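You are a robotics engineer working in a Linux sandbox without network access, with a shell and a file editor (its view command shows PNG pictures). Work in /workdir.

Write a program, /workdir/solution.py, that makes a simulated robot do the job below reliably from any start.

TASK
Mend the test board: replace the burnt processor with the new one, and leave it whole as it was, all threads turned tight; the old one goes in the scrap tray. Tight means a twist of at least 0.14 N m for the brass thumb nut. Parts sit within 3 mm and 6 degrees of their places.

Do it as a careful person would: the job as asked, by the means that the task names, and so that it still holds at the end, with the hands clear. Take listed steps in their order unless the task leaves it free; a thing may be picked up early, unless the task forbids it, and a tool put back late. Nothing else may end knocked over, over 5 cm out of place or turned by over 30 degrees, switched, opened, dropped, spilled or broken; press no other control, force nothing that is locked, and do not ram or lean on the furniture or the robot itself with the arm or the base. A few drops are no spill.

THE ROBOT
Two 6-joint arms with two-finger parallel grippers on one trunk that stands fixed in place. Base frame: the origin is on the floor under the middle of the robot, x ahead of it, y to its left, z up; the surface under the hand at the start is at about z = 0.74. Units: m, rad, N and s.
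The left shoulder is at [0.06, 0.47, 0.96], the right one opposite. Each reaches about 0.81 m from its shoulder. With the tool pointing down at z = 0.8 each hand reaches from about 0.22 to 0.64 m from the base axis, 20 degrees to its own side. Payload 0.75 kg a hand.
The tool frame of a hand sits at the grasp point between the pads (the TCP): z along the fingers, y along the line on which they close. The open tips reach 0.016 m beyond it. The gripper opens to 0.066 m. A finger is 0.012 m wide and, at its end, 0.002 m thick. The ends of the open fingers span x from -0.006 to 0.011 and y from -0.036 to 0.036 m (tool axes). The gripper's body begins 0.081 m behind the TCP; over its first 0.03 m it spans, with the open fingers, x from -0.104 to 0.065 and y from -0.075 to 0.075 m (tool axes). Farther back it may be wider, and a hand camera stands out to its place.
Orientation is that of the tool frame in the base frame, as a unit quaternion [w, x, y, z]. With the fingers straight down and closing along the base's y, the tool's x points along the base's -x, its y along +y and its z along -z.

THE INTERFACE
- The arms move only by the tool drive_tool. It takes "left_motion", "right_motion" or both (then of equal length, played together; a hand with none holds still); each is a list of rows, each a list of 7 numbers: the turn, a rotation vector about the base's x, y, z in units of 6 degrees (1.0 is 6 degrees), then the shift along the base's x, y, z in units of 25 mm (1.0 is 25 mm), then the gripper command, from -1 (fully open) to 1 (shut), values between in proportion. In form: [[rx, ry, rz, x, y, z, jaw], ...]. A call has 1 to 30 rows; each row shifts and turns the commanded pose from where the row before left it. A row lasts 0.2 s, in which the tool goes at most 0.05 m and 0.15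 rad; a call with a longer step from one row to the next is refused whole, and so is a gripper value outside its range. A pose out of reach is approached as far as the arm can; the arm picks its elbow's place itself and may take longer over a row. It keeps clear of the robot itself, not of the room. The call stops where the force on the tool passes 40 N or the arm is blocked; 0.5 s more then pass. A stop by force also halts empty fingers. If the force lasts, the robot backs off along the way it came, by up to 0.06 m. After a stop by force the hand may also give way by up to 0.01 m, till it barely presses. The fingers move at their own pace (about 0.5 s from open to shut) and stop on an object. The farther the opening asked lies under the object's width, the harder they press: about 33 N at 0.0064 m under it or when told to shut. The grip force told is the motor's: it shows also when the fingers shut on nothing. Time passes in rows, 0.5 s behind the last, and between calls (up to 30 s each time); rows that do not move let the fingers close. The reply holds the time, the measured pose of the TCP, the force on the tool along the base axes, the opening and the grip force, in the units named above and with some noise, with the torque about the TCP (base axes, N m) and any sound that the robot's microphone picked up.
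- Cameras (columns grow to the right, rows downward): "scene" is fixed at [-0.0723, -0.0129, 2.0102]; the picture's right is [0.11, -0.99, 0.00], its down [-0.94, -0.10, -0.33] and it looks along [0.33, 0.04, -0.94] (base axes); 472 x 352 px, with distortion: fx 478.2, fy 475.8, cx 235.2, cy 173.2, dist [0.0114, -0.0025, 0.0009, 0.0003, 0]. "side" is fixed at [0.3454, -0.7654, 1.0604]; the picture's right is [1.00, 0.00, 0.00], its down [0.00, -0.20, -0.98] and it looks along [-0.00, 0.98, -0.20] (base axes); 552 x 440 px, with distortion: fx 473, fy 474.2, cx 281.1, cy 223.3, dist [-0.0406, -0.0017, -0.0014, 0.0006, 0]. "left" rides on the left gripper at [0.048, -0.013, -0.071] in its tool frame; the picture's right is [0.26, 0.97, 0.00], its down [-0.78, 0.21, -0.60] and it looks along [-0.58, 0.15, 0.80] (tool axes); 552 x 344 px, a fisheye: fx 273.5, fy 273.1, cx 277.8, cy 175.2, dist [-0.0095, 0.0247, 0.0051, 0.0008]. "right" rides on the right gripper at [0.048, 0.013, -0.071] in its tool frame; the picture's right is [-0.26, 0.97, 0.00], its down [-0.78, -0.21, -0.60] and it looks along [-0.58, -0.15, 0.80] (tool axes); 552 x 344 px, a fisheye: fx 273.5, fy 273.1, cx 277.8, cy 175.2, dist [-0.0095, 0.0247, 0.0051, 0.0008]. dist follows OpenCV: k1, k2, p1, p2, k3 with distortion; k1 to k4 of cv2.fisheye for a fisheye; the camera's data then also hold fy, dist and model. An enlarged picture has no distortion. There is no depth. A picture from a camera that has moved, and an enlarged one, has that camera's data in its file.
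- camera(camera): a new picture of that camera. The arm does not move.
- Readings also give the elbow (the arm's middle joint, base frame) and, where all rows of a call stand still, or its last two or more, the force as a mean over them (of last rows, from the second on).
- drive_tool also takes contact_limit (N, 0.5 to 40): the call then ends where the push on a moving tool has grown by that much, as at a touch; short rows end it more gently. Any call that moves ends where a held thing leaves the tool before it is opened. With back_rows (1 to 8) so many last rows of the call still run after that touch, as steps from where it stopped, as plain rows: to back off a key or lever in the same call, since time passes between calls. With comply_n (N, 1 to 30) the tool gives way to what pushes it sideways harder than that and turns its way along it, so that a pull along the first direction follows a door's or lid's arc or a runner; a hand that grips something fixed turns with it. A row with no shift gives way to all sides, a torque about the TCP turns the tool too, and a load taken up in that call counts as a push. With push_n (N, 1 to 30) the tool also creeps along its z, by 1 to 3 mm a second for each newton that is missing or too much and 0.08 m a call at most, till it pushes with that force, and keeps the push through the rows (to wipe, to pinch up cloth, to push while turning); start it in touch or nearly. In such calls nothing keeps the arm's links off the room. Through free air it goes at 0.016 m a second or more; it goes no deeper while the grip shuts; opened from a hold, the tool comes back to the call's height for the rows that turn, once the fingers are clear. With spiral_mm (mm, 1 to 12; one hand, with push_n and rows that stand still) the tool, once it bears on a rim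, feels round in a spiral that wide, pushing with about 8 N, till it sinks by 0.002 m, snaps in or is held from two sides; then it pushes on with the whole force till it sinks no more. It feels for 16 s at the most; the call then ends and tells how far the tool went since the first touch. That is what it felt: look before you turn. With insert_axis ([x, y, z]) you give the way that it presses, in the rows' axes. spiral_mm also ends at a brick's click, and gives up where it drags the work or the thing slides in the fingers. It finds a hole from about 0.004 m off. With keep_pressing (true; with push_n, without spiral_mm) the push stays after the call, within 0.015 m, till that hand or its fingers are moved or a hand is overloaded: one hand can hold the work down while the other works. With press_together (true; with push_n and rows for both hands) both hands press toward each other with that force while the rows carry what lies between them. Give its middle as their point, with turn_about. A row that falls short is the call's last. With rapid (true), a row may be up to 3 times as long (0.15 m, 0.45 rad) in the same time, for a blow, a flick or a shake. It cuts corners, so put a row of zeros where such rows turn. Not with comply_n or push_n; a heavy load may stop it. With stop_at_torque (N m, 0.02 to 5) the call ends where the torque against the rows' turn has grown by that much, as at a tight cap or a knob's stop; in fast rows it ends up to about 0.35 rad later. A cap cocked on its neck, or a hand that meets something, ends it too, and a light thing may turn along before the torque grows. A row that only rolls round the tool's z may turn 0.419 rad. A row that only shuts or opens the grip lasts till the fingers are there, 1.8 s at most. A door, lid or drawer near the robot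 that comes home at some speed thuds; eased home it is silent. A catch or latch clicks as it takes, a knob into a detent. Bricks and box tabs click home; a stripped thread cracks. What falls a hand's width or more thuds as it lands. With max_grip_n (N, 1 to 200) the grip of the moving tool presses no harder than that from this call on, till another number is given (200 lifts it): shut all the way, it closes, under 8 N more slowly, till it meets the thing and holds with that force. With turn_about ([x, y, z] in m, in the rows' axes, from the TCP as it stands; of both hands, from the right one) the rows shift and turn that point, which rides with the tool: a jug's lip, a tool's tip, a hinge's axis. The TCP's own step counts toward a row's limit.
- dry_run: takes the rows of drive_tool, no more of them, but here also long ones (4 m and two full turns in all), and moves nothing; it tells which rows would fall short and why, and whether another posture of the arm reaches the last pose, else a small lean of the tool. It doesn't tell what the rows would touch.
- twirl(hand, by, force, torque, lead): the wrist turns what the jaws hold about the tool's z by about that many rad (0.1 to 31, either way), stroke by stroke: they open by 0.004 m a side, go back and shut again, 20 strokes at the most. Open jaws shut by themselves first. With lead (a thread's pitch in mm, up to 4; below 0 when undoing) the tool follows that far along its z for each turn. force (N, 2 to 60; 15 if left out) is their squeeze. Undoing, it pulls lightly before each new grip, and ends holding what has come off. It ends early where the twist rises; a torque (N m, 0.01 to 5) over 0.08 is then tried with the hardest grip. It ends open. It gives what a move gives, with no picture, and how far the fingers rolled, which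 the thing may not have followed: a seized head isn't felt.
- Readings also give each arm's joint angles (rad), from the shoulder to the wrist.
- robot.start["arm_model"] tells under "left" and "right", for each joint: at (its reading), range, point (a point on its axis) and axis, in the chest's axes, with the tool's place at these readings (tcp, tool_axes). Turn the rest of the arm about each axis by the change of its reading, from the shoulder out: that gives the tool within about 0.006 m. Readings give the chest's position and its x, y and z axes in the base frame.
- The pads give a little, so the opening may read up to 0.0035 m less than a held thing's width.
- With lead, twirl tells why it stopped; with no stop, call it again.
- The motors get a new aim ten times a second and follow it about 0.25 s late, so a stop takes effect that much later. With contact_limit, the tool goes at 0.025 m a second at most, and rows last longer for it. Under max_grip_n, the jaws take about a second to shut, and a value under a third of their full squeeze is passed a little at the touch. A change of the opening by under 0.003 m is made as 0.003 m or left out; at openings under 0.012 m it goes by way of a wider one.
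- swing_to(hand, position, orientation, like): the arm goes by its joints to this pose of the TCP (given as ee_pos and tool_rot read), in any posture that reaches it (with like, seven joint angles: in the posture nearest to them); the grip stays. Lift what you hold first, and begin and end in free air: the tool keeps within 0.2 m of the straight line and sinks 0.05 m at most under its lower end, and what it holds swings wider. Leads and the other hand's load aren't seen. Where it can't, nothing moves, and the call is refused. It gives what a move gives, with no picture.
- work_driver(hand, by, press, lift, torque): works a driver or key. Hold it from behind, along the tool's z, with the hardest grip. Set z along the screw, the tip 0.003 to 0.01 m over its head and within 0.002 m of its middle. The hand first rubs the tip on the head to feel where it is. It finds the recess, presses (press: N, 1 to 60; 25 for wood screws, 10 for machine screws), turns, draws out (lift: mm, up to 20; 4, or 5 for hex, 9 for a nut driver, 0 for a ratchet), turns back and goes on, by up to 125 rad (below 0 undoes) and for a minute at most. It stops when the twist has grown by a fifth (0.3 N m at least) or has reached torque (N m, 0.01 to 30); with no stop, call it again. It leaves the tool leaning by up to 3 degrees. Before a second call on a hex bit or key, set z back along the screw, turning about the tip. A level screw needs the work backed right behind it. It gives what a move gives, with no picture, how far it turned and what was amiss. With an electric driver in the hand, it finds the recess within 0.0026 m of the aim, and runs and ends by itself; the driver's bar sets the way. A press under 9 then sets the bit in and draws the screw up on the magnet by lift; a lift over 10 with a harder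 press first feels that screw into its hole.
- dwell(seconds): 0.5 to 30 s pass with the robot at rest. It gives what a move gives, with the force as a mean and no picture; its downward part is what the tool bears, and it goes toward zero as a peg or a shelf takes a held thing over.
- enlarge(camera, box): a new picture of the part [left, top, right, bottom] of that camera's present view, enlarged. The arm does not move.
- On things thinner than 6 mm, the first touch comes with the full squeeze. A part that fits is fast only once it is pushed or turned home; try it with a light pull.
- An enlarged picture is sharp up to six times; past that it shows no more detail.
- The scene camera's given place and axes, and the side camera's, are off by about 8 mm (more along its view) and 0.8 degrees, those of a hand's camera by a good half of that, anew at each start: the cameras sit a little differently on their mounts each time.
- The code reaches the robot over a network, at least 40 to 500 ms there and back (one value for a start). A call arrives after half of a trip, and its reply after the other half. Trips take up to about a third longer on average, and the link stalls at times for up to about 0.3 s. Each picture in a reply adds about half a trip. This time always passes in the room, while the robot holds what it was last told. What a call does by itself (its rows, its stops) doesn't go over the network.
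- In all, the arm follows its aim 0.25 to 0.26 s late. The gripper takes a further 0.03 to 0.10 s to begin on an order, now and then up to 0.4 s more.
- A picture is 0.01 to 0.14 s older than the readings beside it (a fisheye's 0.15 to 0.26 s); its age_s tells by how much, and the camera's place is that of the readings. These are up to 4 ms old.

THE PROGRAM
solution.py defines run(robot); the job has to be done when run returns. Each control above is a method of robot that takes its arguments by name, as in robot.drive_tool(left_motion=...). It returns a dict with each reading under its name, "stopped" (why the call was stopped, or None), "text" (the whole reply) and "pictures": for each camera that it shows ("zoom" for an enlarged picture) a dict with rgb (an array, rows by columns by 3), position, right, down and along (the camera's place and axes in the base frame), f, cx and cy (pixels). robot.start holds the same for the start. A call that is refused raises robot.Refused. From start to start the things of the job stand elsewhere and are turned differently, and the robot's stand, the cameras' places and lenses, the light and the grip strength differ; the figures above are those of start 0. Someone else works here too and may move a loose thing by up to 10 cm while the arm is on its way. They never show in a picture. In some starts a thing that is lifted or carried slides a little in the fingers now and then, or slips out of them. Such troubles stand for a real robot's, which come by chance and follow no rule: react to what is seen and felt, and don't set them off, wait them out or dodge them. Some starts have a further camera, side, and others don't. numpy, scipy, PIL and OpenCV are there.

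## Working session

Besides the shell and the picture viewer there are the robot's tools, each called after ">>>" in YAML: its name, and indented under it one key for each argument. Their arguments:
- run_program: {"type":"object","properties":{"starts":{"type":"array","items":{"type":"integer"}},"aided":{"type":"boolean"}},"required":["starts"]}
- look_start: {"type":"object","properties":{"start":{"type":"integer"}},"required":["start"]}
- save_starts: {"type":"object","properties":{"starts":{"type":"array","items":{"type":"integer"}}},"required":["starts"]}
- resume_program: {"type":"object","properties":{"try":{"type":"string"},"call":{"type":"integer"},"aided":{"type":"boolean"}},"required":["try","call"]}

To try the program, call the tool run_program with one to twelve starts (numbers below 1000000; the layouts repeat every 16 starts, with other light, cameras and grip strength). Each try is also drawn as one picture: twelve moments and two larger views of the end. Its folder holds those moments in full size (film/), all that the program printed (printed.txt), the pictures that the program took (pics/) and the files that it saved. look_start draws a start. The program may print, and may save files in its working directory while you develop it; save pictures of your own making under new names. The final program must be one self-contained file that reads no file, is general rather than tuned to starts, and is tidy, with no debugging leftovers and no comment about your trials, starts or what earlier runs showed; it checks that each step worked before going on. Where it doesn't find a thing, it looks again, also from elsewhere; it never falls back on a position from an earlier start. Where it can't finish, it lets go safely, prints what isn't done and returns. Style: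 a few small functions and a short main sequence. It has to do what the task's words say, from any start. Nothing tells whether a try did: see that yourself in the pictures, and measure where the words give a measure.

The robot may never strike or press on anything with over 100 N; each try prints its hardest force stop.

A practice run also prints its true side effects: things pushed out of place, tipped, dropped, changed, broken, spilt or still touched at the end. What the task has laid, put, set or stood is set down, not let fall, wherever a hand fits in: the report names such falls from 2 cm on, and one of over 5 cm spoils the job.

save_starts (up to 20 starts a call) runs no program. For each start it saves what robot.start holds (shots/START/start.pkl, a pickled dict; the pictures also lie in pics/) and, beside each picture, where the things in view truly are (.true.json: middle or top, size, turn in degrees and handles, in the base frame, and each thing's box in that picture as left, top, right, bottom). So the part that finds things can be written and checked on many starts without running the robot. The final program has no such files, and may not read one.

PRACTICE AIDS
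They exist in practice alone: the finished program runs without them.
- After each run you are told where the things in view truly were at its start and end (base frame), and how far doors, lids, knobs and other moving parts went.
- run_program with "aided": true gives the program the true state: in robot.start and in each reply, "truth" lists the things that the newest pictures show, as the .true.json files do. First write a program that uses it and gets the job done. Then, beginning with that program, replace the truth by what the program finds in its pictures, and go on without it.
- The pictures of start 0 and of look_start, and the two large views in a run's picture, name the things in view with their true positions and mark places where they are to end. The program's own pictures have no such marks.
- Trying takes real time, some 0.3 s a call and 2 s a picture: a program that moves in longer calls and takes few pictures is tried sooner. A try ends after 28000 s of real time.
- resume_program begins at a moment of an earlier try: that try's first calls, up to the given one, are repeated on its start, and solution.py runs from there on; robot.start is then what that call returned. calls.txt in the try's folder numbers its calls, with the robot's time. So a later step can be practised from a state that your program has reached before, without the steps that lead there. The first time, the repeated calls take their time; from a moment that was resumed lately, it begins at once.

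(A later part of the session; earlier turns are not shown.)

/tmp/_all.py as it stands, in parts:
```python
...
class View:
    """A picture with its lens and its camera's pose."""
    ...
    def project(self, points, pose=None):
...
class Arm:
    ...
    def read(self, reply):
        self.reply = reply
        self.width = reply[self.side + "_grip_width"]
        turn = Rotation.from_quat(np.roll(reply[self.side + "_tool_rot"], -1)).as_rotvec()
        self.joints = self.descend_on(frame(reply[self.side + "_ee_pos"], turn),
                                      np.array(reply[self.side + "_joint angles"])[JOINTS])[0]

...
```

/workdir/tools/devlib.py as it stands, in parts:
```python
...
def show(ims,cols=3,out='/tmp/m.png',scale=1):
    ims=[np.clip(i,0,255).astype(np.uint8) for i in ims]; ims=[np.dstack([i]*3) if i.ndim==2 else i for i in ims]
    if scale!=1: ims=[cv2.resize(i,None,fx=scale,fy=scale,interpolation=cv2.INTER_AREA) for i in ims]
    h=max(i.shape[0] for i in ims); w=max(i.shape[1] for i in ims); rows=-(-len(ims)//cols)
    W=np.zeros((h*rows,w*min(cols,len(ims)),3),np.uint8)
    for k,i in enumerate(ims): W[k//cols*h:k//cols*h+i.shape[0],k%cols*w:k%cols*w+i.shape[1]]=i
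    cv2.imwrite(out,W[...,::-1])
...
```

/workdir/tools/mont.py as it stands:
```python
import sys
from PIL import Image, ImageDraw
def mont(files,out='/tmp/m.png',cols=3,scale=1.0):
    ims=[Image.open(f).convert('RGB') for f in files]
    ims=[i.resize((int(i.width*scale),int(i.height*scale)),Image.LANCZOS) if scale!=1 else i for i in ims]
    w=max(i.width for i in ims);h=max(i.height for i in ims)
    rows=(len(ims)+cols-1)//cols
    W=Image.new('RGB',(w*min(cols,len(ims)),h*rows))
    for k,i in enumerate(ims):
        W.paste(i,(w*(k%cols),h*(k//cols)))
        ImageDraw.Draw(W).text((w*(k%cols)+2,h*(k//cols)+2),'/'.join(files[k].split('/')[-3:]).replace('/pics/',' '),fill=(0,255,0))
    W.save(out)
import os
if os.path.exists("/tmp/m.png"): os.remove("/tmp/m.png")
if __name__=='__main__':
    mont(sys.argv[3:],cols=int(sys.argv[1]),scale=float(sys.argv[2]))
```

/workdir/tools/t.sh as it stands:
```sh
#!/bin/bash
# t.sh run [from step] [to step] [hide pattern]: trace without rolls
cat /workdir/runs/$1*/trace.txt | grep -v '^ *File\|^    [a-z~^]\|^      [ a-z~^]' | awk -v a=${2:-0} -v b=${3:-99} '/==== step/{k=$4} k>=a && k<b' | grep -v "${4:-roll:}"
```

```bash
cd /workdir && tools/t.sh 036 0 99 | cut -c1-220
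```

```text
 412 ==== step 7
 416 find: left nut [-117.4  141.1    0. ] y-0.0 t0.0 T:(-118,140,0 y148 t0) (-156,134,0 y166 t0)
 417 find: left nut [-117.3  141.2    0. ] y-0.0 t0.0 T:(-118,140,0 y148 t0) (-156,134,0 y166 t0)
 418 free_place: left nut [-131.5   94.5    0. ] y-0.0 t0.0
 423 fit: left nut [-118.9  140.4    1.1] y-0.4 t0.5 d[-2.4 -0.4  1.1] m0.98 T:(-118,140,0 y148 t0) (-156,134,0 y166 t0)
 428 fit: left nut [-118.9  140.4    1.1] y-0.4 t0.0 d[0. 0. 0.] m0.00 T:(-32,168,-2 y177 t90) (-156,134,0 y166 t0)
 428 #### RECOVER the left nut is not as it should be
 437 find: left nut [-43.6 167.8  10.8] y-0.4 t90.0 T:(-32,168,-2 y177 t90) (-156,134,0 y166 t0)
 438 free_place: left nut [-149.5   79.5    0. ] y-0.0 t0.0
 443 fit: left nut [-43.3 169.   13.3] y-3.0 t88.3 d[0.1 0.5 2.5] m0.81 T:(-32,168,-2 y177 t90) (-156,134,0 y166 t0)
 448 fit: left nut [-43.6 169.2  13. ] y-3.2 t88.1 d[-0.3  0.1 -0.2] m0.83 T:(-32,168,-2 y177 t90) (-156,134,0 y166 t0)
 464 sink: -0.4,0.6,26.5 -0.4,0.2,24.8 -0.7,0.4,22.7 -0.9,0.4,20.3 -0.7,0.2,17.3 1.6,-1.6,16.9 1.5,-1.7,15.1 0.6,-0.8,12.5 -0.1,-0.9,10.8 -0.4,1.0,8.6 -0.0,1.2,6.7 -0.2,0.9,4.0 0.6,-1.2,2.8 0.4,-0.3,0.9 F3.7
 464 lower: l [-26.1 167.7  21. ] y-3.3 t177.7 F[ 0.5 -1.5  3.7] w36.1 g0.2 off [ 0.4 -0.3 -4.1]
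 465 close_on: l [-26.1 167.9  20.8] y-3.3 t177.7 F[-2.2  1.4  8. ] w20.1 g33.2
 467 fit: left nut [-42.2 168.5  73.1] y-3.0 t88.2 d[ 0.6 -0.  -1.6] m0.83 T:(-31,168,60 y177 t90) (-156,134,0 y166 t0)
 467 check_hold: [17.2  0.   8.7] tilt [-57.3   0.2]
 471 fit: left nut [-155.2   66.8   74.7] y69.0 t90.3 d[-0.  -0.  -0.1] m0.73 T:(-151,77,60 y249 t92) (-156,134,0 y166 t0)
 471 check_hold: [17.3  0.   8.8] tilt [-57.3   0.2]
 473 fit: left nut [-154.6   66.9   18.2] y68.6 t90.0 d[-0.  -0.1  0.1] m0.85 T:(-150,77,4 y249 t92) (-156,134,0 y166 t0)
 473 check_hold: [17.3  0.   8.6] tilt [-57.3  -0.3]
 478 sink: -0.3,0.7,10.1 0.1,0.3,8.8 0.0,0.5,7.4 0.3,0.2,7.3 0.4,-0.4,7.0 F17.0
 478 lower: l [-148.2   81.7   20.5] y69.2 t179.6 F[-3.2  3.8 17. ] w20.1 g33.0 off [ 0.4 -0.4  1. ]
 487 fit: left nut [-152.9   65.7   14.5] y69.5 t91.0 d[0.7 1.9 2.7] m0.58 T:(-149,75,-2 y250 t90) (-156,134,0 y166 t0)
 492 fit: left nut [-152.8   65.6   14. ] y69.7 t91.0 d[ 0.1 -0.1 -0.5] m0.65 T:(-149,75,-2 y250 t90) (-156,134,0 y166 t0)
 512 sink: 2.4,-1.9,28.7 3.6,-1.2,27.5 1.1,-0.1,24.5 0.6,0.4,23.0 -0.9,0.5,20.5 -1.0,-0.3,19.5 -1.4,-0.2,17.3 0.5,-0.7,14.7 0.5,-0.6,12.9 -0.0,-0.3,10.4 0.4,0.8,8.6 0.1,1.0,6.0 0.4,0.4,4.4 0.0,0.3,3.6 -0.3,0.2,1.3 -0.5,0
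 512 lower: l [-144.7   88.6   15.2] y69.8 t138.9 F[-4.7  2.4  5.6] w36.1 g0.0 off [-0.5  0.2 -5.2]
 513 close_on: l [-144.4   88.4   15. ] y69.5 t138.6 F[-4.9  3.3  6.6] w20.1 g32.9
 515 fit: left nut [-154.    66.    40.1] y69.5 t91.1 d[-0.2 -0.5 -1.7] m0.75 T:(-150,76,25 y249 t90) (-156,134,0 y166 t0)
 515 check_hold: [16.9 -0.1 18.5] tilt [-43.8   0.1]
 519 fit: left nut [-152.4   80.2   26.9] y68.7 t3.9 d[ 0.3  0.7 -0.1] m0.77 T:(-152,81,26 y234 t4) (-156,134,0 y166 t0)
 519 check_hold: [16.4 -0.  19.1] tilt [-43.    0.3]
 521 fit: left nut [-153.7   73.6   18.2] y64.6 t6.5 d[ 0.1  0.4 -0.1] m0.82 T:(-152,74,16 y230 t7) (-156,134,0 y166 t0)
 521 check_hold: [16.2  0.  19.4] tilt [-43.    0.1]
 523 sink: -2.2,-7.3,23.6 -2.2,-7.8,23.4 F13.8
 523    xx lower: something is in the way at the left nut
 523 #### RECOVER something is in the way at the left nut
 556 sink: -0.0,-0.4,72.1 -0.6,0.1,70.0 -0.6,0.1,68.6 0.2,-0.1,66.2 0.1,0.1,64.2 0.1,-0.0,61.9 0.3,-0.2,60.5 0.3,-0.9,59.4 -0.3,0.2,56.0 -0.4,0.6,54.8 -0.4,-0.7,53.1 -0.0,-0.7,51.1 0.3,0.1,49.8 -0.0,0.4,47.6 -0.3,0.9,45.
 564 find: left nut [-149.4   81.9    1.1] y62.7 t0.0 T:(-150,81,0 y228 t0) (-156,134,0 y166 t0)
 565 find: left nut [-149.2   81.8    1.1] y62.7 t0.0 T:(-150,81,0 y228 t0) (-156,134,0 y166 t0)
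 566 free_place: left nut [-160.    40.5    0. ] y-0.0 t0.0
 571 fit: left nut [-150.1   81.    -0. ] y62.5 t0.4 d[-1.6  0.2 -1.1] m0.98 T:(-150,81,0 y228 t0) (-156,134,0 y166 t0)
 576 fit: left nut [-150.2   81.4    1.2] y62.1 t0.3 d[-0.2  0.4  1.3] m0.99 T:(-150,81,0 y228 t0) (-156,134,0 y166 t0)
 590 sink: -0.6,0.6,15.8 -0.5,1.2,13.2 0.0,1.2,10.5 1.3,-0.5,9.1 1.4,-0.4,7.5 -1.3,1.1,3.9 -0.4,-0.3,2.7 -0.2,-0.8,1.5 -0.9,0.8,-1.8 F3.4
 590 lower: l [-151.2   82.2   25.4] y-28.0 t179.6 F[-0.5  1.5  3.4] w36.1 g0.1 off [-0.9  0.8 -1.8]
 591 close_on: l [-150.7   82.2   25.4] y-27.9 t179.7 F[0.5 0.7 6. ] w20.1 g33.1
 593 fit: left nut [-148.3   79.8   64.9] y61.9 t0.9 d[ 0.3 -0.  -0.3] m0.98 T:(-148,79,64 y228 t0) (-156,134,0 y166 t0)
 593 check_hold: [-1.   0.1 24.4] tilt [ 0.5 -0.1]
 597 fit: left nut [ 1.1 60.5 61.8] y-0.0 t0.3 d[-0.1 -0.1 -0.1] m0.96 T:(1,61,62 y166 t1) (-156,134,0 y166 t0)
 597 check_hold: [-1.1  0.  24.5] tilt [0.8 0.1]
 602 fit: left nut [-1.3 61.6 51.8] y-140.5 t0.4 d[ 0.   0.1 -0.1] m0.93 T:(-1,61,51 y26 t1) (-156,134,0 y166 t0)
 602 check_hold: [-1.2 -0.1 24.6] tilt [0.8 0.3]
 614 sink: -0.7,0.9,12.8 -1.1,1.3,11.3 -0.8,-0.3,9.2 -0.2,-0.7,7.2 -0.4,-0.1,4.9 -0.4,-0.1,4.9 -0.3,-0.1,4.9 F11.8
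 614 lower: l [ 0.2 59.3 67.5] y129.6 t178.8 F[-2.7  0.9 11.8] w20.1 g32.7 off [-0.3 -0.1 -1.1]
 617 lifts: False l [ 0.5 59.5 66.1] y158.5 t178.7 F[-5.4  4.5  9.7] w20.1 g32.5
 626 close_on: l [-0.9 60.5 68.2] y130.2 t179.5 F[-3.   3.9  0.6] w20.1 g33.0
 652 close_on: l [-1.  60.2 68.7] y129.9 t179.8 F[-0.1  0.3 -0.2] w20.1 g33.1
 680 close_on: l [-0.6 59.7 68.8] y129.8 t179.8 F[-4.9  2.2 -1.1] w20.1 g32.8
 708 close_on: l [-0.1 59.4 63.4] y130.6 t179.2 F[-3.3  2.6 -0.3] w20.1 g32.8
 736 close_on: l [-1.1 60.4 64.5] y130.2 t179.9 F[ 2.5 -2.6  0. ] w20.1 g32.9
 764 close_on: l [-0.2 59.4 65.4] y130.0 t179.8 F[ 5.6 -3.8  0.9] w20.1 g32.5
 792 close_on: l [-0.3 59.8 63.2] y130.3 t179.7 F[-6.5  5.1  0. ] w20.1 g32.9
 824 close_on: l [ 1.1 58.3 64.3] y130.1 t179.5 F[-3.7  2.9 -0.1] w20.1 g32.9
 847 close_on: l [-0.3 60.1 65.7] y130.0 t179.8 F[ 3.  -2.8  0.5] w20.1 g33.1
 853 fit: left nut [-0.5 59.8 36.7] y-0.1 t0.2 d[-0.5 -0.2 -1.3] m0.89 T:(0,60,36 y15 t0) (-156,134,0 y166 t0)
 853 ==== step 8
 857 find: right nut [-155.  135.    0.] y-0.0 t0.0 T:(0,60,36 y15 t0) (-156,134,0 y166 t0)
 858 find: right nut [-155.1  134.9    0. ] y-0.0 t0.0 T:(0,60,36 y15 t0) (-156,134,0 y166 t0)
 859 free_place: right nut [-155.5   93.     0. ] y-0.0 t0.0
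 862 locate: FAILED
 864 fit: right nut [-155.9  135.2    0.2] y0.3 t0.6 d[-2.1 -0.5  0.2] m0.97 T:(0,60,36 y15 t0) (-156,134,0 y166 t0)
 868 locate: FAILED
 869 fit: right nut [-156.1  133.6    0.6] y-0.0 t0.5 d[-0.2 -1.6  0.3] m1.00 T:(0,60,36 y15 t0) (-156,134,0 y166 t0)
 881 sink: -1.0,0.9,15.0 -0.5,0.3,13.1 -0.6,0.3,10.8 0.5,-0.4,9.0 0.3,-0.4,8.0 0.3,-0.3,5.4 0.0,0.2,2.8 -0.7,0.8,0.9 F3.9
 881 lower: l [-156.7  134.4   27.4] y-0.1 t179.1 F[-1.9  2.5  3.9] w35.0 g0.1 off [-0.7  0.8  0.9]
 882 close_on: l [-156.7  134.2   27.2] y-0.0 t179.2 F[-1.2  1.7  7.7] w20.1 g32.9
 884 fit: right nut [-154.   132.5   65.8] y0.1 t0.9 d[ 0.4  0.  -0.7] m0.98 T:(0,60,36 y15 t0) (-154,132,66 y166 t1)
 884 check_hold: [-1.3  0.  27.3] tilt [1.1 0.1]
 888 fit: right nut [ -1.5 -59.7  62.6] y-0.1 t0.3 d[-0.   0.   0.1] m0.98 T:(0,60,36 y15 t0) (-1,-60,62 y166 t1)
 888 check_hold: [-1.3  0.  27.2] tilt [1.  0.1]
 893 fit: right nut [  0.5 -59.5  56.6] y120.0 t0.3 d[-0.  -0.  -0.1] m0.97 T:(0,60,36 y15 t0) (1,-59,55 y-73 t0)
 893 check_hold: [-1.2  0.1 27.3] tilt [ 0.7 -0.1]
 902 sink: -1.5,2.0,12.6 -0.2,1.2,10.8 0.5,0.2,9.3 -0.2,-0.6,6.4 -0.2,-0.6,6.5 -0.1,-0.6,6.5 F8.5
 902 lower: l [  0.3 -61.3  71.8] y120.7 t179.3 F[-0.7 -0.1  8.5] w20.1 g33.4 off [-0.1 -0.6  0.5]
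 905 lifts: False l [  0.7 -60.8  70.8] y148.8 t179.3 F[0.4 0.4 7.4] w20.1 g32.7
 921 close_on: l [ -0.3 -59.8  71.6] y120.5 t179.3 F[-1.1  2.6 -0.5] w20.1 g32.6
 933 close_on: l [  0.  -60.5  68.2] y120.4 t179.8 F[-0.6  1.3 -0.1] w20.1 g32.8
 939 fit: right nut [ -0.6 -60.   41.7] y-0.0 t0.4 d[-0.6  0.   3.7] m0.98 T:(0,60,36 y15 t0) (0,-60,42 y267 t0)
 939 #### RECOVER the right nut does not sit in its place
 946 find: right nut [  1.5 -59.7  41.7] y-0.0 t0.0 T:(0,60,36 y15 t0) (0,-60,42 y267 t0)
 952 fit: right nut [ -0.8 -59.9  42.7] y-0.3 t0.4 d[ 0.3 -1.3  1. ] m0.92 T:(0,60,36 y15 t0) (0,-60,42 y267 t0)
 957 fit: right nut [ -0.2 -60.4  42.6] y-0.0 t0.3 d[ 0.6 -0.5 -0. ] m0.98 T:(0,60,36 y15 t0) (0,-60,42 y267 t0)
 969 sink: 0.0,0.4,16.0 -0.1,0.4,13.6 -0.1,0.4,11.9 0.4,-0.1,9.7 -0.6,0.5,5.7 -0.4,-0.0,3.8 -0.1,-0.4,3.6 -0.2,-0.1,1.0 -0.1,-0.3,-1.2 F3.5
 969 lower: l [ -0.6 -60.5  67.4] y120.3 t179.7 F[-0.3  0.5  3.5] w36.1 g0.1 off [-0.1 -0.3 -1.2]
 971 close_on: l [ -0.4 -60.6  67. ] y120.6 t179.7 F[-1.   0.7 -0.5] w20.5 g32.9
 980 close_on: l [ -0.2 -60.1  69.7] y120.4 t179.8 F[ 3.4 -3.6 -0.4] w20.5 g33.4
 990 close_on: l [ -0.  -60.4  70.5] y120.5 t179.8 F[ 3.3 -4.2 -0.3] w20.1 g33.0
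 996 fit: right nut [ -0.3 -60.3  42.2] y-0.1 t0.3 d[-0.3 -0.3  4.2] m0.99 T:(0,60,36 y15 t0) (0,-60,42 y247 t0)
 996 #### RECOVER the right nut does not sit in its place
1003 find: right nut [  1.4 -59.7  42.2] y-0.1 t0.0 T:(0,60,36 y15 t0) (0,-60,42 y247 t0)
1009 fit: right nut [ -0.3 -60.3  42.2] y-0.2 t0.2 d[ 0.6 -0.9  0. ] m0.93 T:(0,60,36 y15 t0) (0,-60,42 y247 t0)
1014 fit: right nut [  0.  -60.5  43. ] y0.1 t0.3 d[ 0.3 -0.1  0.8] m0.98 T:(0,60,36 y15 t0) (0,-60,42 y247 t0)
1026 sink: 0.1,0.3,18.3 -0.1,0.7,16.5 -0.1,0.5,14.4 -0.5,0.9,10.7 0.3,-0.1,8.9 0.6,-0.6,7.9 0.7,-0.7,6.2 -0.2,0.3,3.4 -0.6,0.8,1.1 -0.9,1.3,-2.9 F3.3
1026 lower: l [ -1.4 -58.9  66.1] y120.2 t179.7 F[-4.7  6.   3.3] w36.1 g0.1 off [-0.9  1.3 -2.9]
1028 close_on: l [ -0.6 -60.1  66.1] y120.4 t179.6 F[ 5.  -5.7  0.9] w20.5 g33.0
1039 close_on: l [  0.3 -60.4  69.9] y120.3 t179.6 F[  8.8 -10.3   1.7] w20.5 g33.6
1055 close_on: l [ -0.3 -59.9  69.5] y120.5 t179.8 F[ 7.6 -9.3 -0.4] w20.5 g33.3
1061 fit: right nut [ -0.2 -60.3  42.1] y0.2 t0.3 d[-0.2 -0.3  4.1] m0.97 T:(0,60,36 y15 t0) (0,-60,42 y239 t0)
1061 #### RECOVER the right nut does not sit in its place
1068 find: right nut [  1.1 -59.   42.1] y0.2 t0.0 T:(0,60,36 y15 t0) (0,-60,42 y239 t0)
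1074 fit: right nut [ -0.6 -60.4  42.3] y0.3 t0.7 d[ 0.4 -1.   0.3] m0.91 T:(0,60,36 y15 t0) (0,-60,42 y239 t0)
1079 fit: right nut [ -0.2 -60.8  43.8] y0.2 t0.2 d[ 0.4 -0.5  1.5] m1.00 T:(0,60,36 y15 t0) (0,-60,42 y239 t0)
1090 sink: 0.1,0.0,18.0 -0.2,-0.1,15.7 0.1,0.0,13.3 0.3,-0.3,11.6 -0.5,0.1,9.3 -0.4,0.1,7.5 -0.1,0.1,5.4 -0.3,0.0,3.3 -0.5,0.4,0.4 F3.8
1090 lower: l [ -1.  -59.8  70.2] y120.3 t179.7 F[0.  0.3 3.8] w36.1 g0.0 off [-0.5  0.4  0.4]
1092 close_on: l [ -0.8 -59.7  70. ] y120.1 t179.7 F[-6.3  8.2 -1.2] w20.5 g32.4
1102 close_on: l [ -0.4 -60.3  72.2] y120.3 t179.7 F[-3.   4.1 -0.5] w20.5 g32.8
1117 close_on: l [ -0.8 -58.7  70.6] y120.6 t179.5 F[-6.5  8.   1.1] w20.5 g33.4
1131 close_on: l [ -0.6 -59.3  71.1] y120.4 t179.5 F[ 10.2 -11.8   0.7] w20.1 g33.1
1144 close_on: l [  0.1 -60.7  71.8] y120.4 t179.9 F[  9.1 -10.5   0.6] w20.1 g32.8
1154 close_on: l [ -0.3 -60.4  68.4] y120.3 t179.6 F[ 0.   0.6 -0.2] w20.1 g33.0
1160 fit: right nut [ -0.3 -60.2  42.1] y0.2 t0.3 d[-0.3 -0.2  4.1] m0.99 T:(0,60,36 y15 t0) (0,-60,42 y197 t0)
1160 #### RECOVER the right nut does not sit in its place
1167 find: right nut [  1.4 -59.7  42.1] y0.2 t0.0 T:(0,60,36 y15 t0) (0,-60,42 y197 t0)
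1173 fit: right nut [ -0.3 -60.4  42.1] y0.3 t0.4 d[ 0.3 -1.   0.1] m0.91 T:(0,60,36 y15 t0) (0,-60,42 y197 t0)
1178 fit: right nut [ -0.2 -60.6  42.4] y0.8 t0.3 d[ 0.1 -0.2  0.3] m0.97 T:(0,60,36 y15 t0) (0,-60,42 y197 t0)
1193 sink: 0.7,-0.1,17.4 0.6,0.1,14.8 0.7,0.1,13.0 -0.3,0.3,10.5 -0.6,0.3,7.9 -0.4,0.2,6.0 -0.4,0.2,4.7 -0.5,0.3,1.7 1.1,-0.8,-0.4 F3.7
1193 lower: l [  0.6 -61.1  68. ] y120.5 t179.2 F[ 1.9 -2.6  3.7] w36.5 g0.1 off [ 1.1 -0.8 -0.4]
1195 close_on: l [  0.2 -61.5  67.8] y120.4 t179.2 F[-0.2 -0.2  0.1] w20.1 g32.9
1204 close_on: l [ -0.5 -59.9  69.4] y120.4 t179.5 F[ 4.  -3.8 -0.2] w20.1 g33.2
1216 close_on: l [ -0.4 -60.1  70. ] y120.1 t179.4 F[-2.7  3.3  0. ] w20.1 g32.9
1222 fit: right nut [ -0.3 -60.2  41.4] y0.1 t0.4 d[-0.3 -0.2  3.4] m0.98 T:(0,60,36 y15 t0) (0,-60,42 y179 t0)
1222 #### RECOVER the right nut does not sit in its place
1226 Traceback (most recent call last):
<run_path>.Trouble: the right nut does not sit in its place
```

View /workdir/runs/036_start0/film.png

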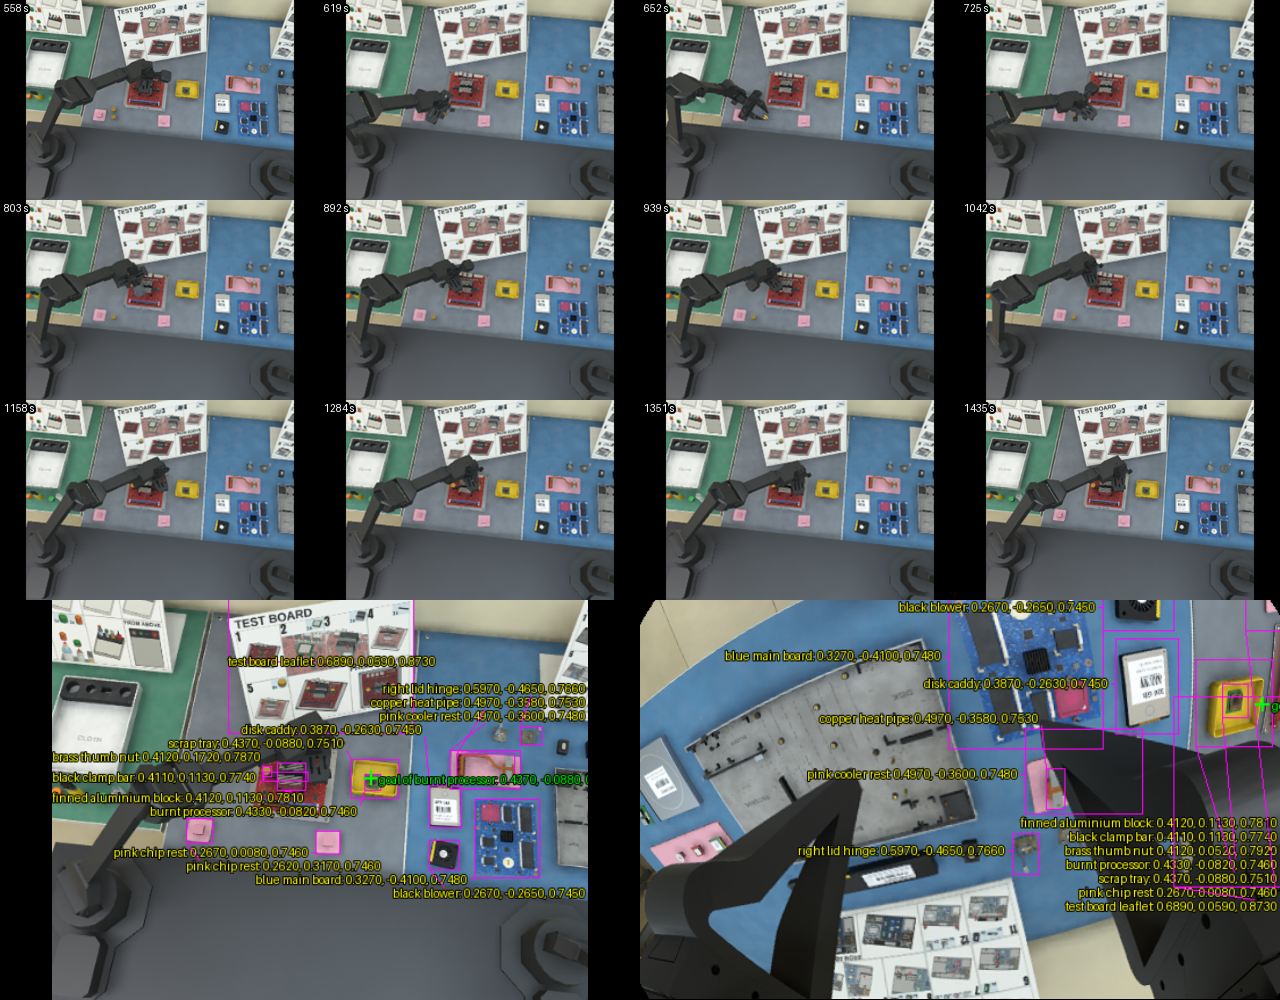

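```bash
cd /workdir && ls runs/036_start0 runs/036_start0/film; grep -n "^ *\(10[5-9]\|11[0-5]\)\b" runs/036_start0/calls.txt | cut -c1-150 | head; sed -n 515,526p runs/036_start0/calls.txt | cut -c1-150; python3 - <<'E'
exec(open('/workdir/tools/devlib.py').read())
L=pickle.load(open('runs/036_start0/log.pkl','rb'))
for n,name,kw,r in L:
    if 513<=n<=524 and 'left_ee_pos' in r: print(n,name,r['time'],r['left_ee_pos'],r['left_force'],r['left_torque'],r['left_joint angles'],r['left_elbow'])
for n,name,kw,r in (L[0],L[-5]):
    for t in r.get('truth',[]):
        if any(k in t['name'] for k in('nut','bar','block','rest')): print(n,t)
E
tools/t.sh 036 0 99 'zzz' | grep roll | awk '$1>815 && $1<940' | cut -c1-100
```

```text
runs/036_start0:
calls.txt
film
film.png
log.pkl
pics
printed.txt
s7.pkl
s8.pkl
solution.py
trace.txt
views.pkl

runs/036_start0/film:
00_558s.png
01_619s.png
02_652s.png
03_725s.png
04_803s.png
05_892s.png
06_939s.png
07_1042s.png
08_1158s.png
09_1284s.png
10_1351s.png
11_1435s.png
105:105 152.6 s drive_tool
106:106 153.7 s drive_tool
107:107 160.4 s drive_tool
108:108 161.3 s drive_tool
109:109 162.2 s drive_tool
110:110 163.1 s drive_tool
111:111 164.3 s drive_tool
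112:112 168.3 s drive_tool
113:113 169.2 s swing_to
114:114 169.4 s camera
515 662.3 s enlarge
516 668.7 s drive_tool
517 669.6 s swing_to
518 669.7 s enlarge
519 670.3 s enlarge
520 671.6 s drive_tool
521 671.8 s enlarge
522 672.8 s drive_tool
523 673.7 s drive_tool
524 676.0 s drive_tool
525 676.9 s drive_tool
526 677.8 s swing_to
513 drive_tool 660.5 [0.2714, 0.1955, 0.7607] [-4.9, 3.3, 6.6] [0.04, -0.04, -0.03] [0.508, 0.534, 0.0, 2.265, 1.314, 0.787, 0.489] [0.238, 0.3711, 1.1878]
514 drive_tool 662.2 [0.27, 0.1969, 0.7884] [3.9, -2.9, -6.9] [0.14, -0.19, 0.18] [0.508, 0.435, 0.0, 2.281, 1.225, 0.813, 0.606] [0.2181, 0.3819, 1.207]
516 drive_tool 668.7 [0.2659, 0.194, 0.7982] [0.4, -1.9, 2.3] [-0.09, 0.11, 0.06] [1.201, 0.695, 0.0, 1.686, -0.483, 1.464, 2.583] [0.1459, 0.248, 1.1519]
517 swing_to 669.6 [0.2656, 0.1951, 0.7979] [-2.3, 4.5, 0.1] [-0.07, -0.05, -0.08] [1.201, 0.696, 0.0, 1.689, -0.483, 1.464, 2.585] [0.1459, 0.248, 1.1519]
520 drive_tool 671.6 [0.2656, 0.1886, 0.7892] [-7.2, 7.4, 25.4] [-0.59, 1.66, -0.15] [1.206, 0.71, 0.0, 1.681, -0.482, 1.429, 2.51] [0.146, 0.2451, 1.149]
522 drive_tool 672.8 [0.2658, 0.1864, 0.789] [-2.2, 2.2, 11.0] [-0.08, 0.96, 0.18] [1.206, 0.71, 0.0, 1.677, -0.48, 1.426, 2.475] [0.146, 0.2451, 1.149]
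523 drive_tool 673.7 [0.2658, 0.1859, 0.7888] [-3.3, 6.8, 13.8] [-0.17, 0.87, 0.01] [1.208, 0.71, 0.0, 1.676, -0.48, 1.424, 2.47] [0.146, 0.2451, 1.149]
524 drive_tool 676.0 [0.2646, 0.1845, 0.8339] [0.4, 0.9, -7.0] [-0.26, -0.05, -0.13] [1.206, 0.611, 0.0, 1.67, -0.464, 1.518, 2.416] [0.139, 0.2639, 1.1709]
413 {'name': 'finned aluminium block', 'centre': [0.412, 0.112, 0.78], 'size': [0.058, 0.058, 0.034], 'yaw': -90.0, 'tilt': 0, 'foot_top_z': [0.763, 0.797]}
413 {'name': 'black clamp bar', 'centre': [0.413, 0.111, 0.774], 'size': [0.136, 0.013, 0.009], 'yaw': -90.0, 'tilt': 0, 'foot_top_z': [0.769, 0.778]}
413 {'name': 'brass thumb nut', 'centre': [0.294, 0.252, 0.75], 'size': [0.022, 0.022, 0.021], 'yaw': 58.0, 'tilt': 0, 'foot_top_z': [0.74, 0.761]}
413 {'name': 'brass thumb nut', 'centre': [0.256, 0.246, 0.75], 'size': [0.022, 0.022, 0.021], 'yaw': 76.0, 'tilt': 0, 'foot_top_z': [0.74, 0.761]}
413 {'name': 'pink chip rest', 'centre': [0.267, 0.008, 0.746], 'size': [0.056, 0.056, 0.013], 'yaw': -86.0, 'tilt': 0, 'foot_top_z': [0.74, 0.753]}
413 {'name': 'pink chip rest', 'centre': [0.262, 0.317, 0.746], 'size': [0.056, 0.056, 0.013], 'yaw': -90.0, 'tilt': 0, 'foot_top_z': [0.74, 0.753]}
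413 {'name': 'pink cooler rest', 'centre': [0.497, -0.36, 0.748], 'size': [0.17, 0.084, 0.016], 'yaw': -90.0, 'tilt': 0, 'foot_top_z': [0.74, 0.756]}
1222 {'name': 'finned aluminium block', 'centre': [0.412, 0.113, 0.781], 'size': [0.058, 0.058, 0.034], 'yaw': -90.0, 'tilt': 3, 'foot_top_z': [0.763, 0.799]}
1222 {'name': 'black clamp bar', 'centre': [0.411, 0.113, 0.774], 'size': [0.136, 0.013, 0.009], 'yaw': -90.0, 'tilt': 3, 'foot_top_z': [0.767, 0.782]}
1222 {'name': 'brass thumb nut', 'centre': [0.412, 0.172, 0.787], 'size': [0.022, 0.022, 0.021], 'yaw': -75.0, 'tilt': 0, 'foot_top_z': [0.776, 0.797]}
1222 {'name': 'brass thumb nut', 'centre': [0.412, 0.052, 0.792], 'size': [0.022, 0.022, 0.021], 'yaw': 89.0, 'tilt': 0, 'foot_top_z': [0.782, 0.803]}
1222 {'name': 'pink chip rest', 'centre': [0.267, 0.008, 0.746], 'size': [0.056, 0.056, 0.013], 'yaw': -86.0, 'tilt': 0, 'foot_top_z': [0.74, 0.753]}
1222 {'name': 'pink chip rest', 'centre': [0.262, 0.317, 0.746], 'size': [0.056, 0.056, 0.013], 'yaw': -90.0, 'tilt': 0, 'foot_top_z': [0.74, 0.753]}
1222 {'name': 'pink cooler rest', 'centre': [0.497, -0.36, 0.748], 'size': [0.17, 0.084, 0.016], 'yaw': -90.0, 'tilt': 0, 'foot_top_z': [0.74, 0.756]}
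 825 roll: q2.59 lag 8 T-0.01 z64.4 w20.1
 826 roll: q2.26 lag 9 T0.1 z64.4 w20.1
 827 roll: q1.94 lag 10 T0.11 z64.4 w20.1
 828 roll: q1.62 lag 11 T0.11 z64.3 w20.1
 829 roll: q1.30 lag 10 T0.12 z64.0 w20.1
 830 roll: q0.98 lag 9 T0.13 z64.1 w20.1
 831 roll: q0.65 lag 6 T-0.01 z63.9 w20.1
 832 roll: q0.33 lag 7 T0.09 z64.1 w20.1
 833 roll: q0.01 lag 8 T0.12 z64.0 w20.1
 834 roll: q-0.32 lag 6 T0.04 z64.0 w20.1
 835 roll: q-0.63 lag 19 T0.12 z64.1 w20.1
 836 roll: q-0.94 lag 29 T0.26 z64.1 w20.1
 837 roll: q-1.25 lag 36 T0.34 z64.1 w20.1
 848 roll: q2.62 lag 43 T0.3 z65.6 w20.1
 889 roll: q2.89 lag -11 T0.0 z88.9 w20.1
 903 roll: q-2.88 lag 25 T0.17 z70.8 w20.1
 922 roll: q2.60 lag 23 T0.17 z71.5 w20.1
 923 roll: q2.30 lag 48 T0.38 z71.6 w20.1
 934 roll: q2.60 lag 26 T0.21 z68.2 w20.1
```

```bash
cd /workdir && python3 tools/mont.py 2 1.4 start0/pics/000_side.png runs/036_start0/film/02_652s.png
```

```text
(no output)
```

View /tmp/m.png

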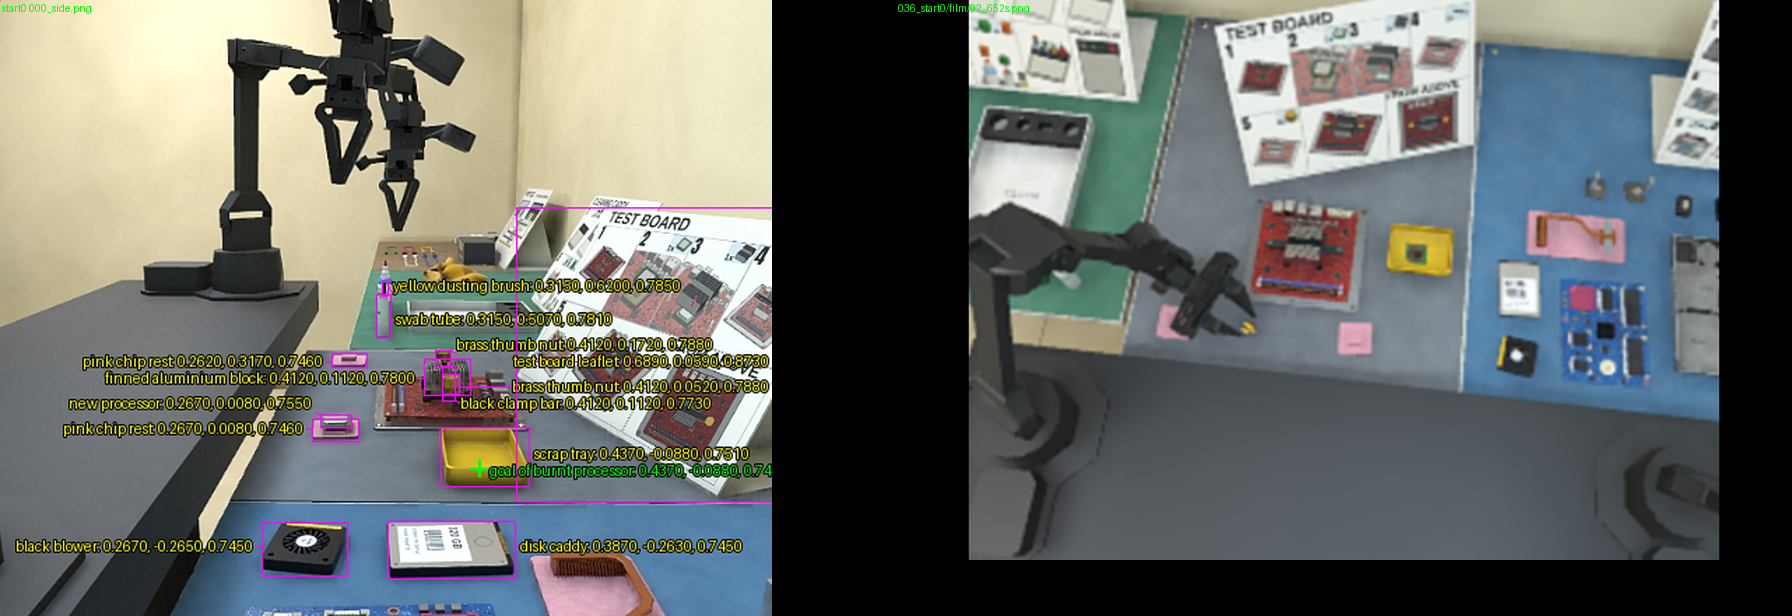

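```bash
cd /workdir && python3 - <<'E'
exec(open('/workdir/tools/devlib.py').read())
d=pickle.load(open('shots/0/start.pkl','rb'))
side=View(d['pictures']['side']); scene=View(d['pictures']['scene'])
show([cv2.resize(side.rgb,None,fx=1.6,fy=1.6), cv2.resize(scene.rgb,None,fx=1.8,fy=1.8)],2)
def hit(v,px,axis,val):
    f=least_squares(lambda p: v.project(np.insert(p,axis,val))-px,[.2,.3 if axis==2 else .85]); return np.insert(f.x,axis,val)
for z in (.84,.86,.88,.9):
    print(z,'side top',hit(side,np.array([318,282])/1.4,2,z),hit(side,np.array([85,615])/1.4,2,z),'low',hit(side,np.array([318,310])/1.4,2,z-.04),hit(side,np.array([150,615])/1.4,2,z-.04))
print({k:v for k,v in d.items() if k not in('pictures','text','truth')}['arm_model']['left'])
E
```

```text
0.84 side top [0.18 0.61 0.84] [ 0.19 -0.47  0.84] low [0.19 0.51 0.8 ] [ 0.2  -0.41  0.8 ]
0.86 side top [0.2  0.49 0.86] [ 0.2  -0.5   0.86] low [0.2  0.42 0.82] [ 0.21 -0.44  0.82]
0.88 side top [0.21 0.36 0.88] [ 0.21 -0.52  0.88] low [0.22 0.32 0.84] [ 0.22 -0.47  0.84]
0.9 side top [0.23 0.24 0.9 ] [ 0.23 -0.55  0.9 ] low [0.23 0.22 0.86] [ 0.23 -0.5   0.86]
{'at': [0.6929, 0.08046, 0.00017, 1.70938, -0.00017, 1.36502, 0.68993], 'range': [[-3.05433, 3.05433], [-1.81514, 1.22173], [0.0, 0.0], [0.03491, 3.10669], [-3.05433, 3.05433], [-1.8326, 2.19911], [-3.05433, 3.05433]], 'point': [[0.06, 0.47, -0.0481], [0.06, 0.47, 0.0], [0.06, 0.47, 0.0], [0.1242, 0.4167, 0.2942], [0.2744, 0.292, 0.2508], [0.3495, 0.2296, 0.229], [0.3485, 0.2305, 0.1243]], 'axis': [[0.0, 0.0, -1.0], [0.6387, 0.7694, 0.0], [0.0, 0.0, 0.0], [0.6387, 0.7694, 0.0], [-0.751, 0.6235, 0.2173], [0.6388, 0.7694, 0.0003], [0.0101, -0.0087, 0.9999]], 'slides': [False, False, False, False, False, False, False], 'tcp': [0.3476, 0.2314, 0.0293], 'tool_axes':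 [[-1.0, 0.0022, 0.0093], [0.0023, 1.0, 0.0087], [-0.0093, 0.0087, -0.9999]]}
```

View /tmp/m.png

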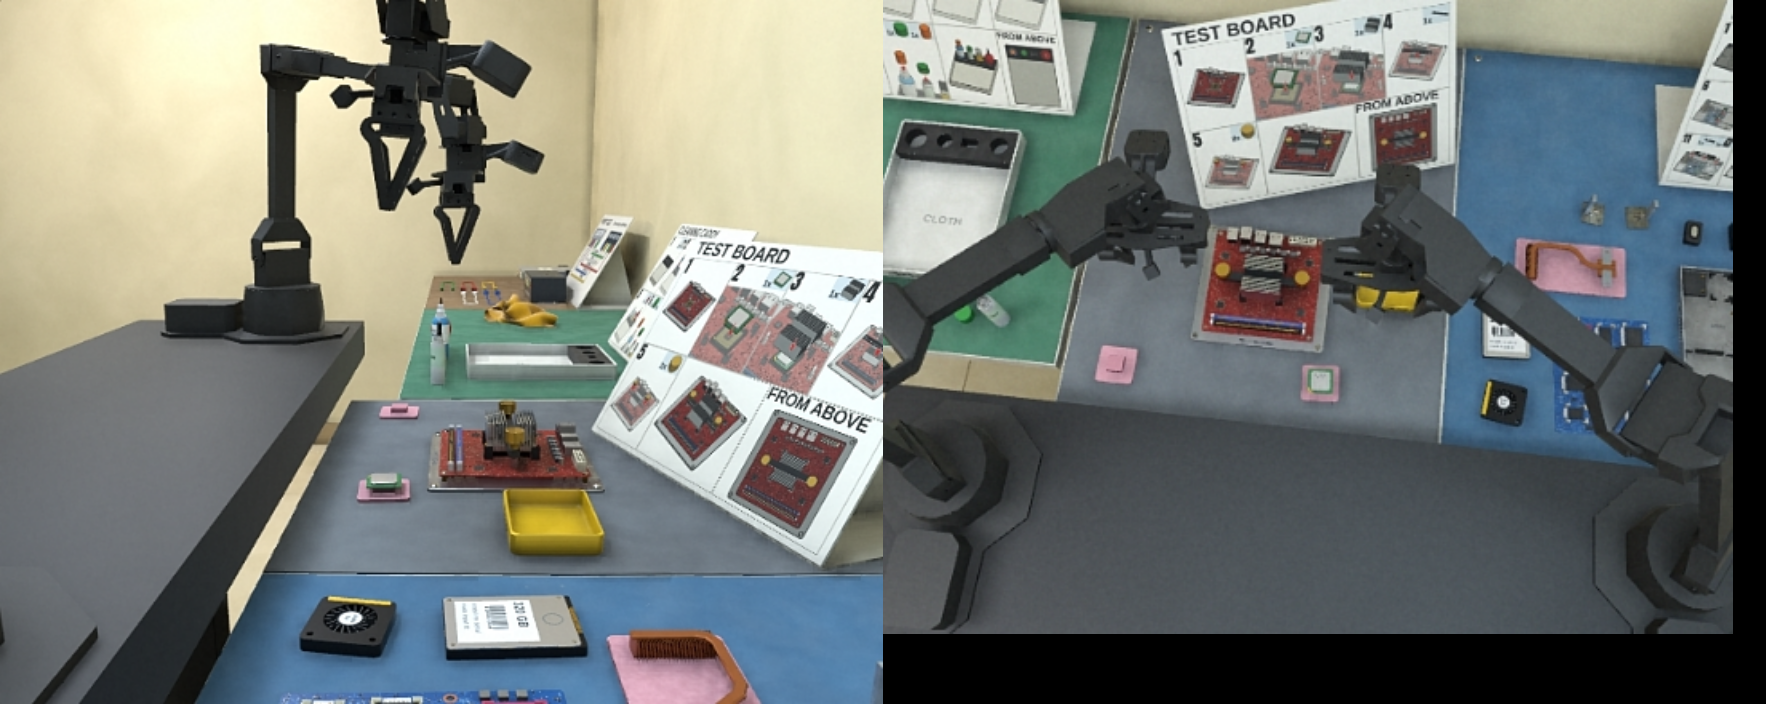

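```bash
cd /workdir && python3 - <<'E'
exec(open('/workdir/tools/devlib.py').read())
np.set_printoptions(precision=3)
d=pickle.load(open('shots/0/start.pkl','rb'))
side=View(d['pictures']['side']); scene=View(d['pictures']['scene'])
def hit(v,px,axis,val):
    f=least_squares(lambda p: v.project(np.insert(p,axis,val))-px,[.2,.3 if axis==2 else .85]); return np.insert(f.x,axis,val)
for z in (.82,.83,.84,.85,.86):
    print(z,'side',hit(side,np.array([363,321])/1.6,2,z),hit(side,np.array([80,703])/1.6,2,z),'scene',hit(scene,np.array([2,388])/1.8,2,z),hit(scene,np.array([777,465])/1.8,2,z))
ims=[]
for s in (1,2,6,10,13,15):
    d=pickle.load(open(f'shots/{s}/start.pkl','rb')); v=View(d['pictures']['scene']); im=np.ascontiguousarray(v.rgb.astype(np.uint8))
    p=v.project(np.array([[.18,y,.835] for y in np.linspace(-.6,.6,20)]))
    for q in p: cv2.circle(im,tuple(int(a) for a in q),1,(255,0,0),-1)
    ims.append(im); print(s,d['chest position'],d['arm_model']['left']['point'][0], list(d['pictures']))
show(ims,3,scale=1.2)
E
```

```text
0.82 side [0.164 0.754 0.82 ] [ 0.162 -0.443  0.82 ] scene [0.17  0.614 0.82 ] [ 0.175 -0.476  0.82 ]
0.83 side [0.171 0.691 0.83 ] [ 0.17  -0.456  0.83 ] scene [0.168 0.609 0.83 ] [ 0.173 -0.472  0.83 ]
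0.84 side [0.179 0.628 0.84 ] [ 0.178 -0.47   0.84 ] scene [0.166 0.603 0.84 ] [ 0.171 -0.468  0.84 ]
0.85 side [0.186 0.565 0.85 ] [ 0.185 -0.483  0.85 ] scene [0.164 0.598 0.85 ] [ 0.169 -0.465  0.85 ]
0.86 side [0.194 0.501 0.86 ] [ 0.193 -0.497  0.86 ] scene [0.162 0.593 0.86 ] [ 0.167 -0.461  0.86 ]
1 [-0.0002, -0.0002, 0.96] [0.06, 0.47, -0.048] ['scene', 'right', 'left', 'side']
2 [-0.0002, 0.0001, 0.9601] [0.06, 0.47, -0.0481] ['scene', 'right', 'left', 'side']
6 [-0.0002, -0.0002, 0.96] [0.06, 0.47, -0.048] ['scene', 'right', 'left', 'side']
10 [-0.0, 0.0, 0.96] [0.06, 0.47, -0.0481] ['scene', 'right', 'left', 'side']
13 [-0.0001, 0.0001, 0.96] [0.06, 0.47, -0.048] ['scene', 'right', 'left', 'side']
15 [-0.0, 0.0, 0.9601] [0.06, 0.47, -0.0481] ['scene', 'right', 'left', 'side']
```

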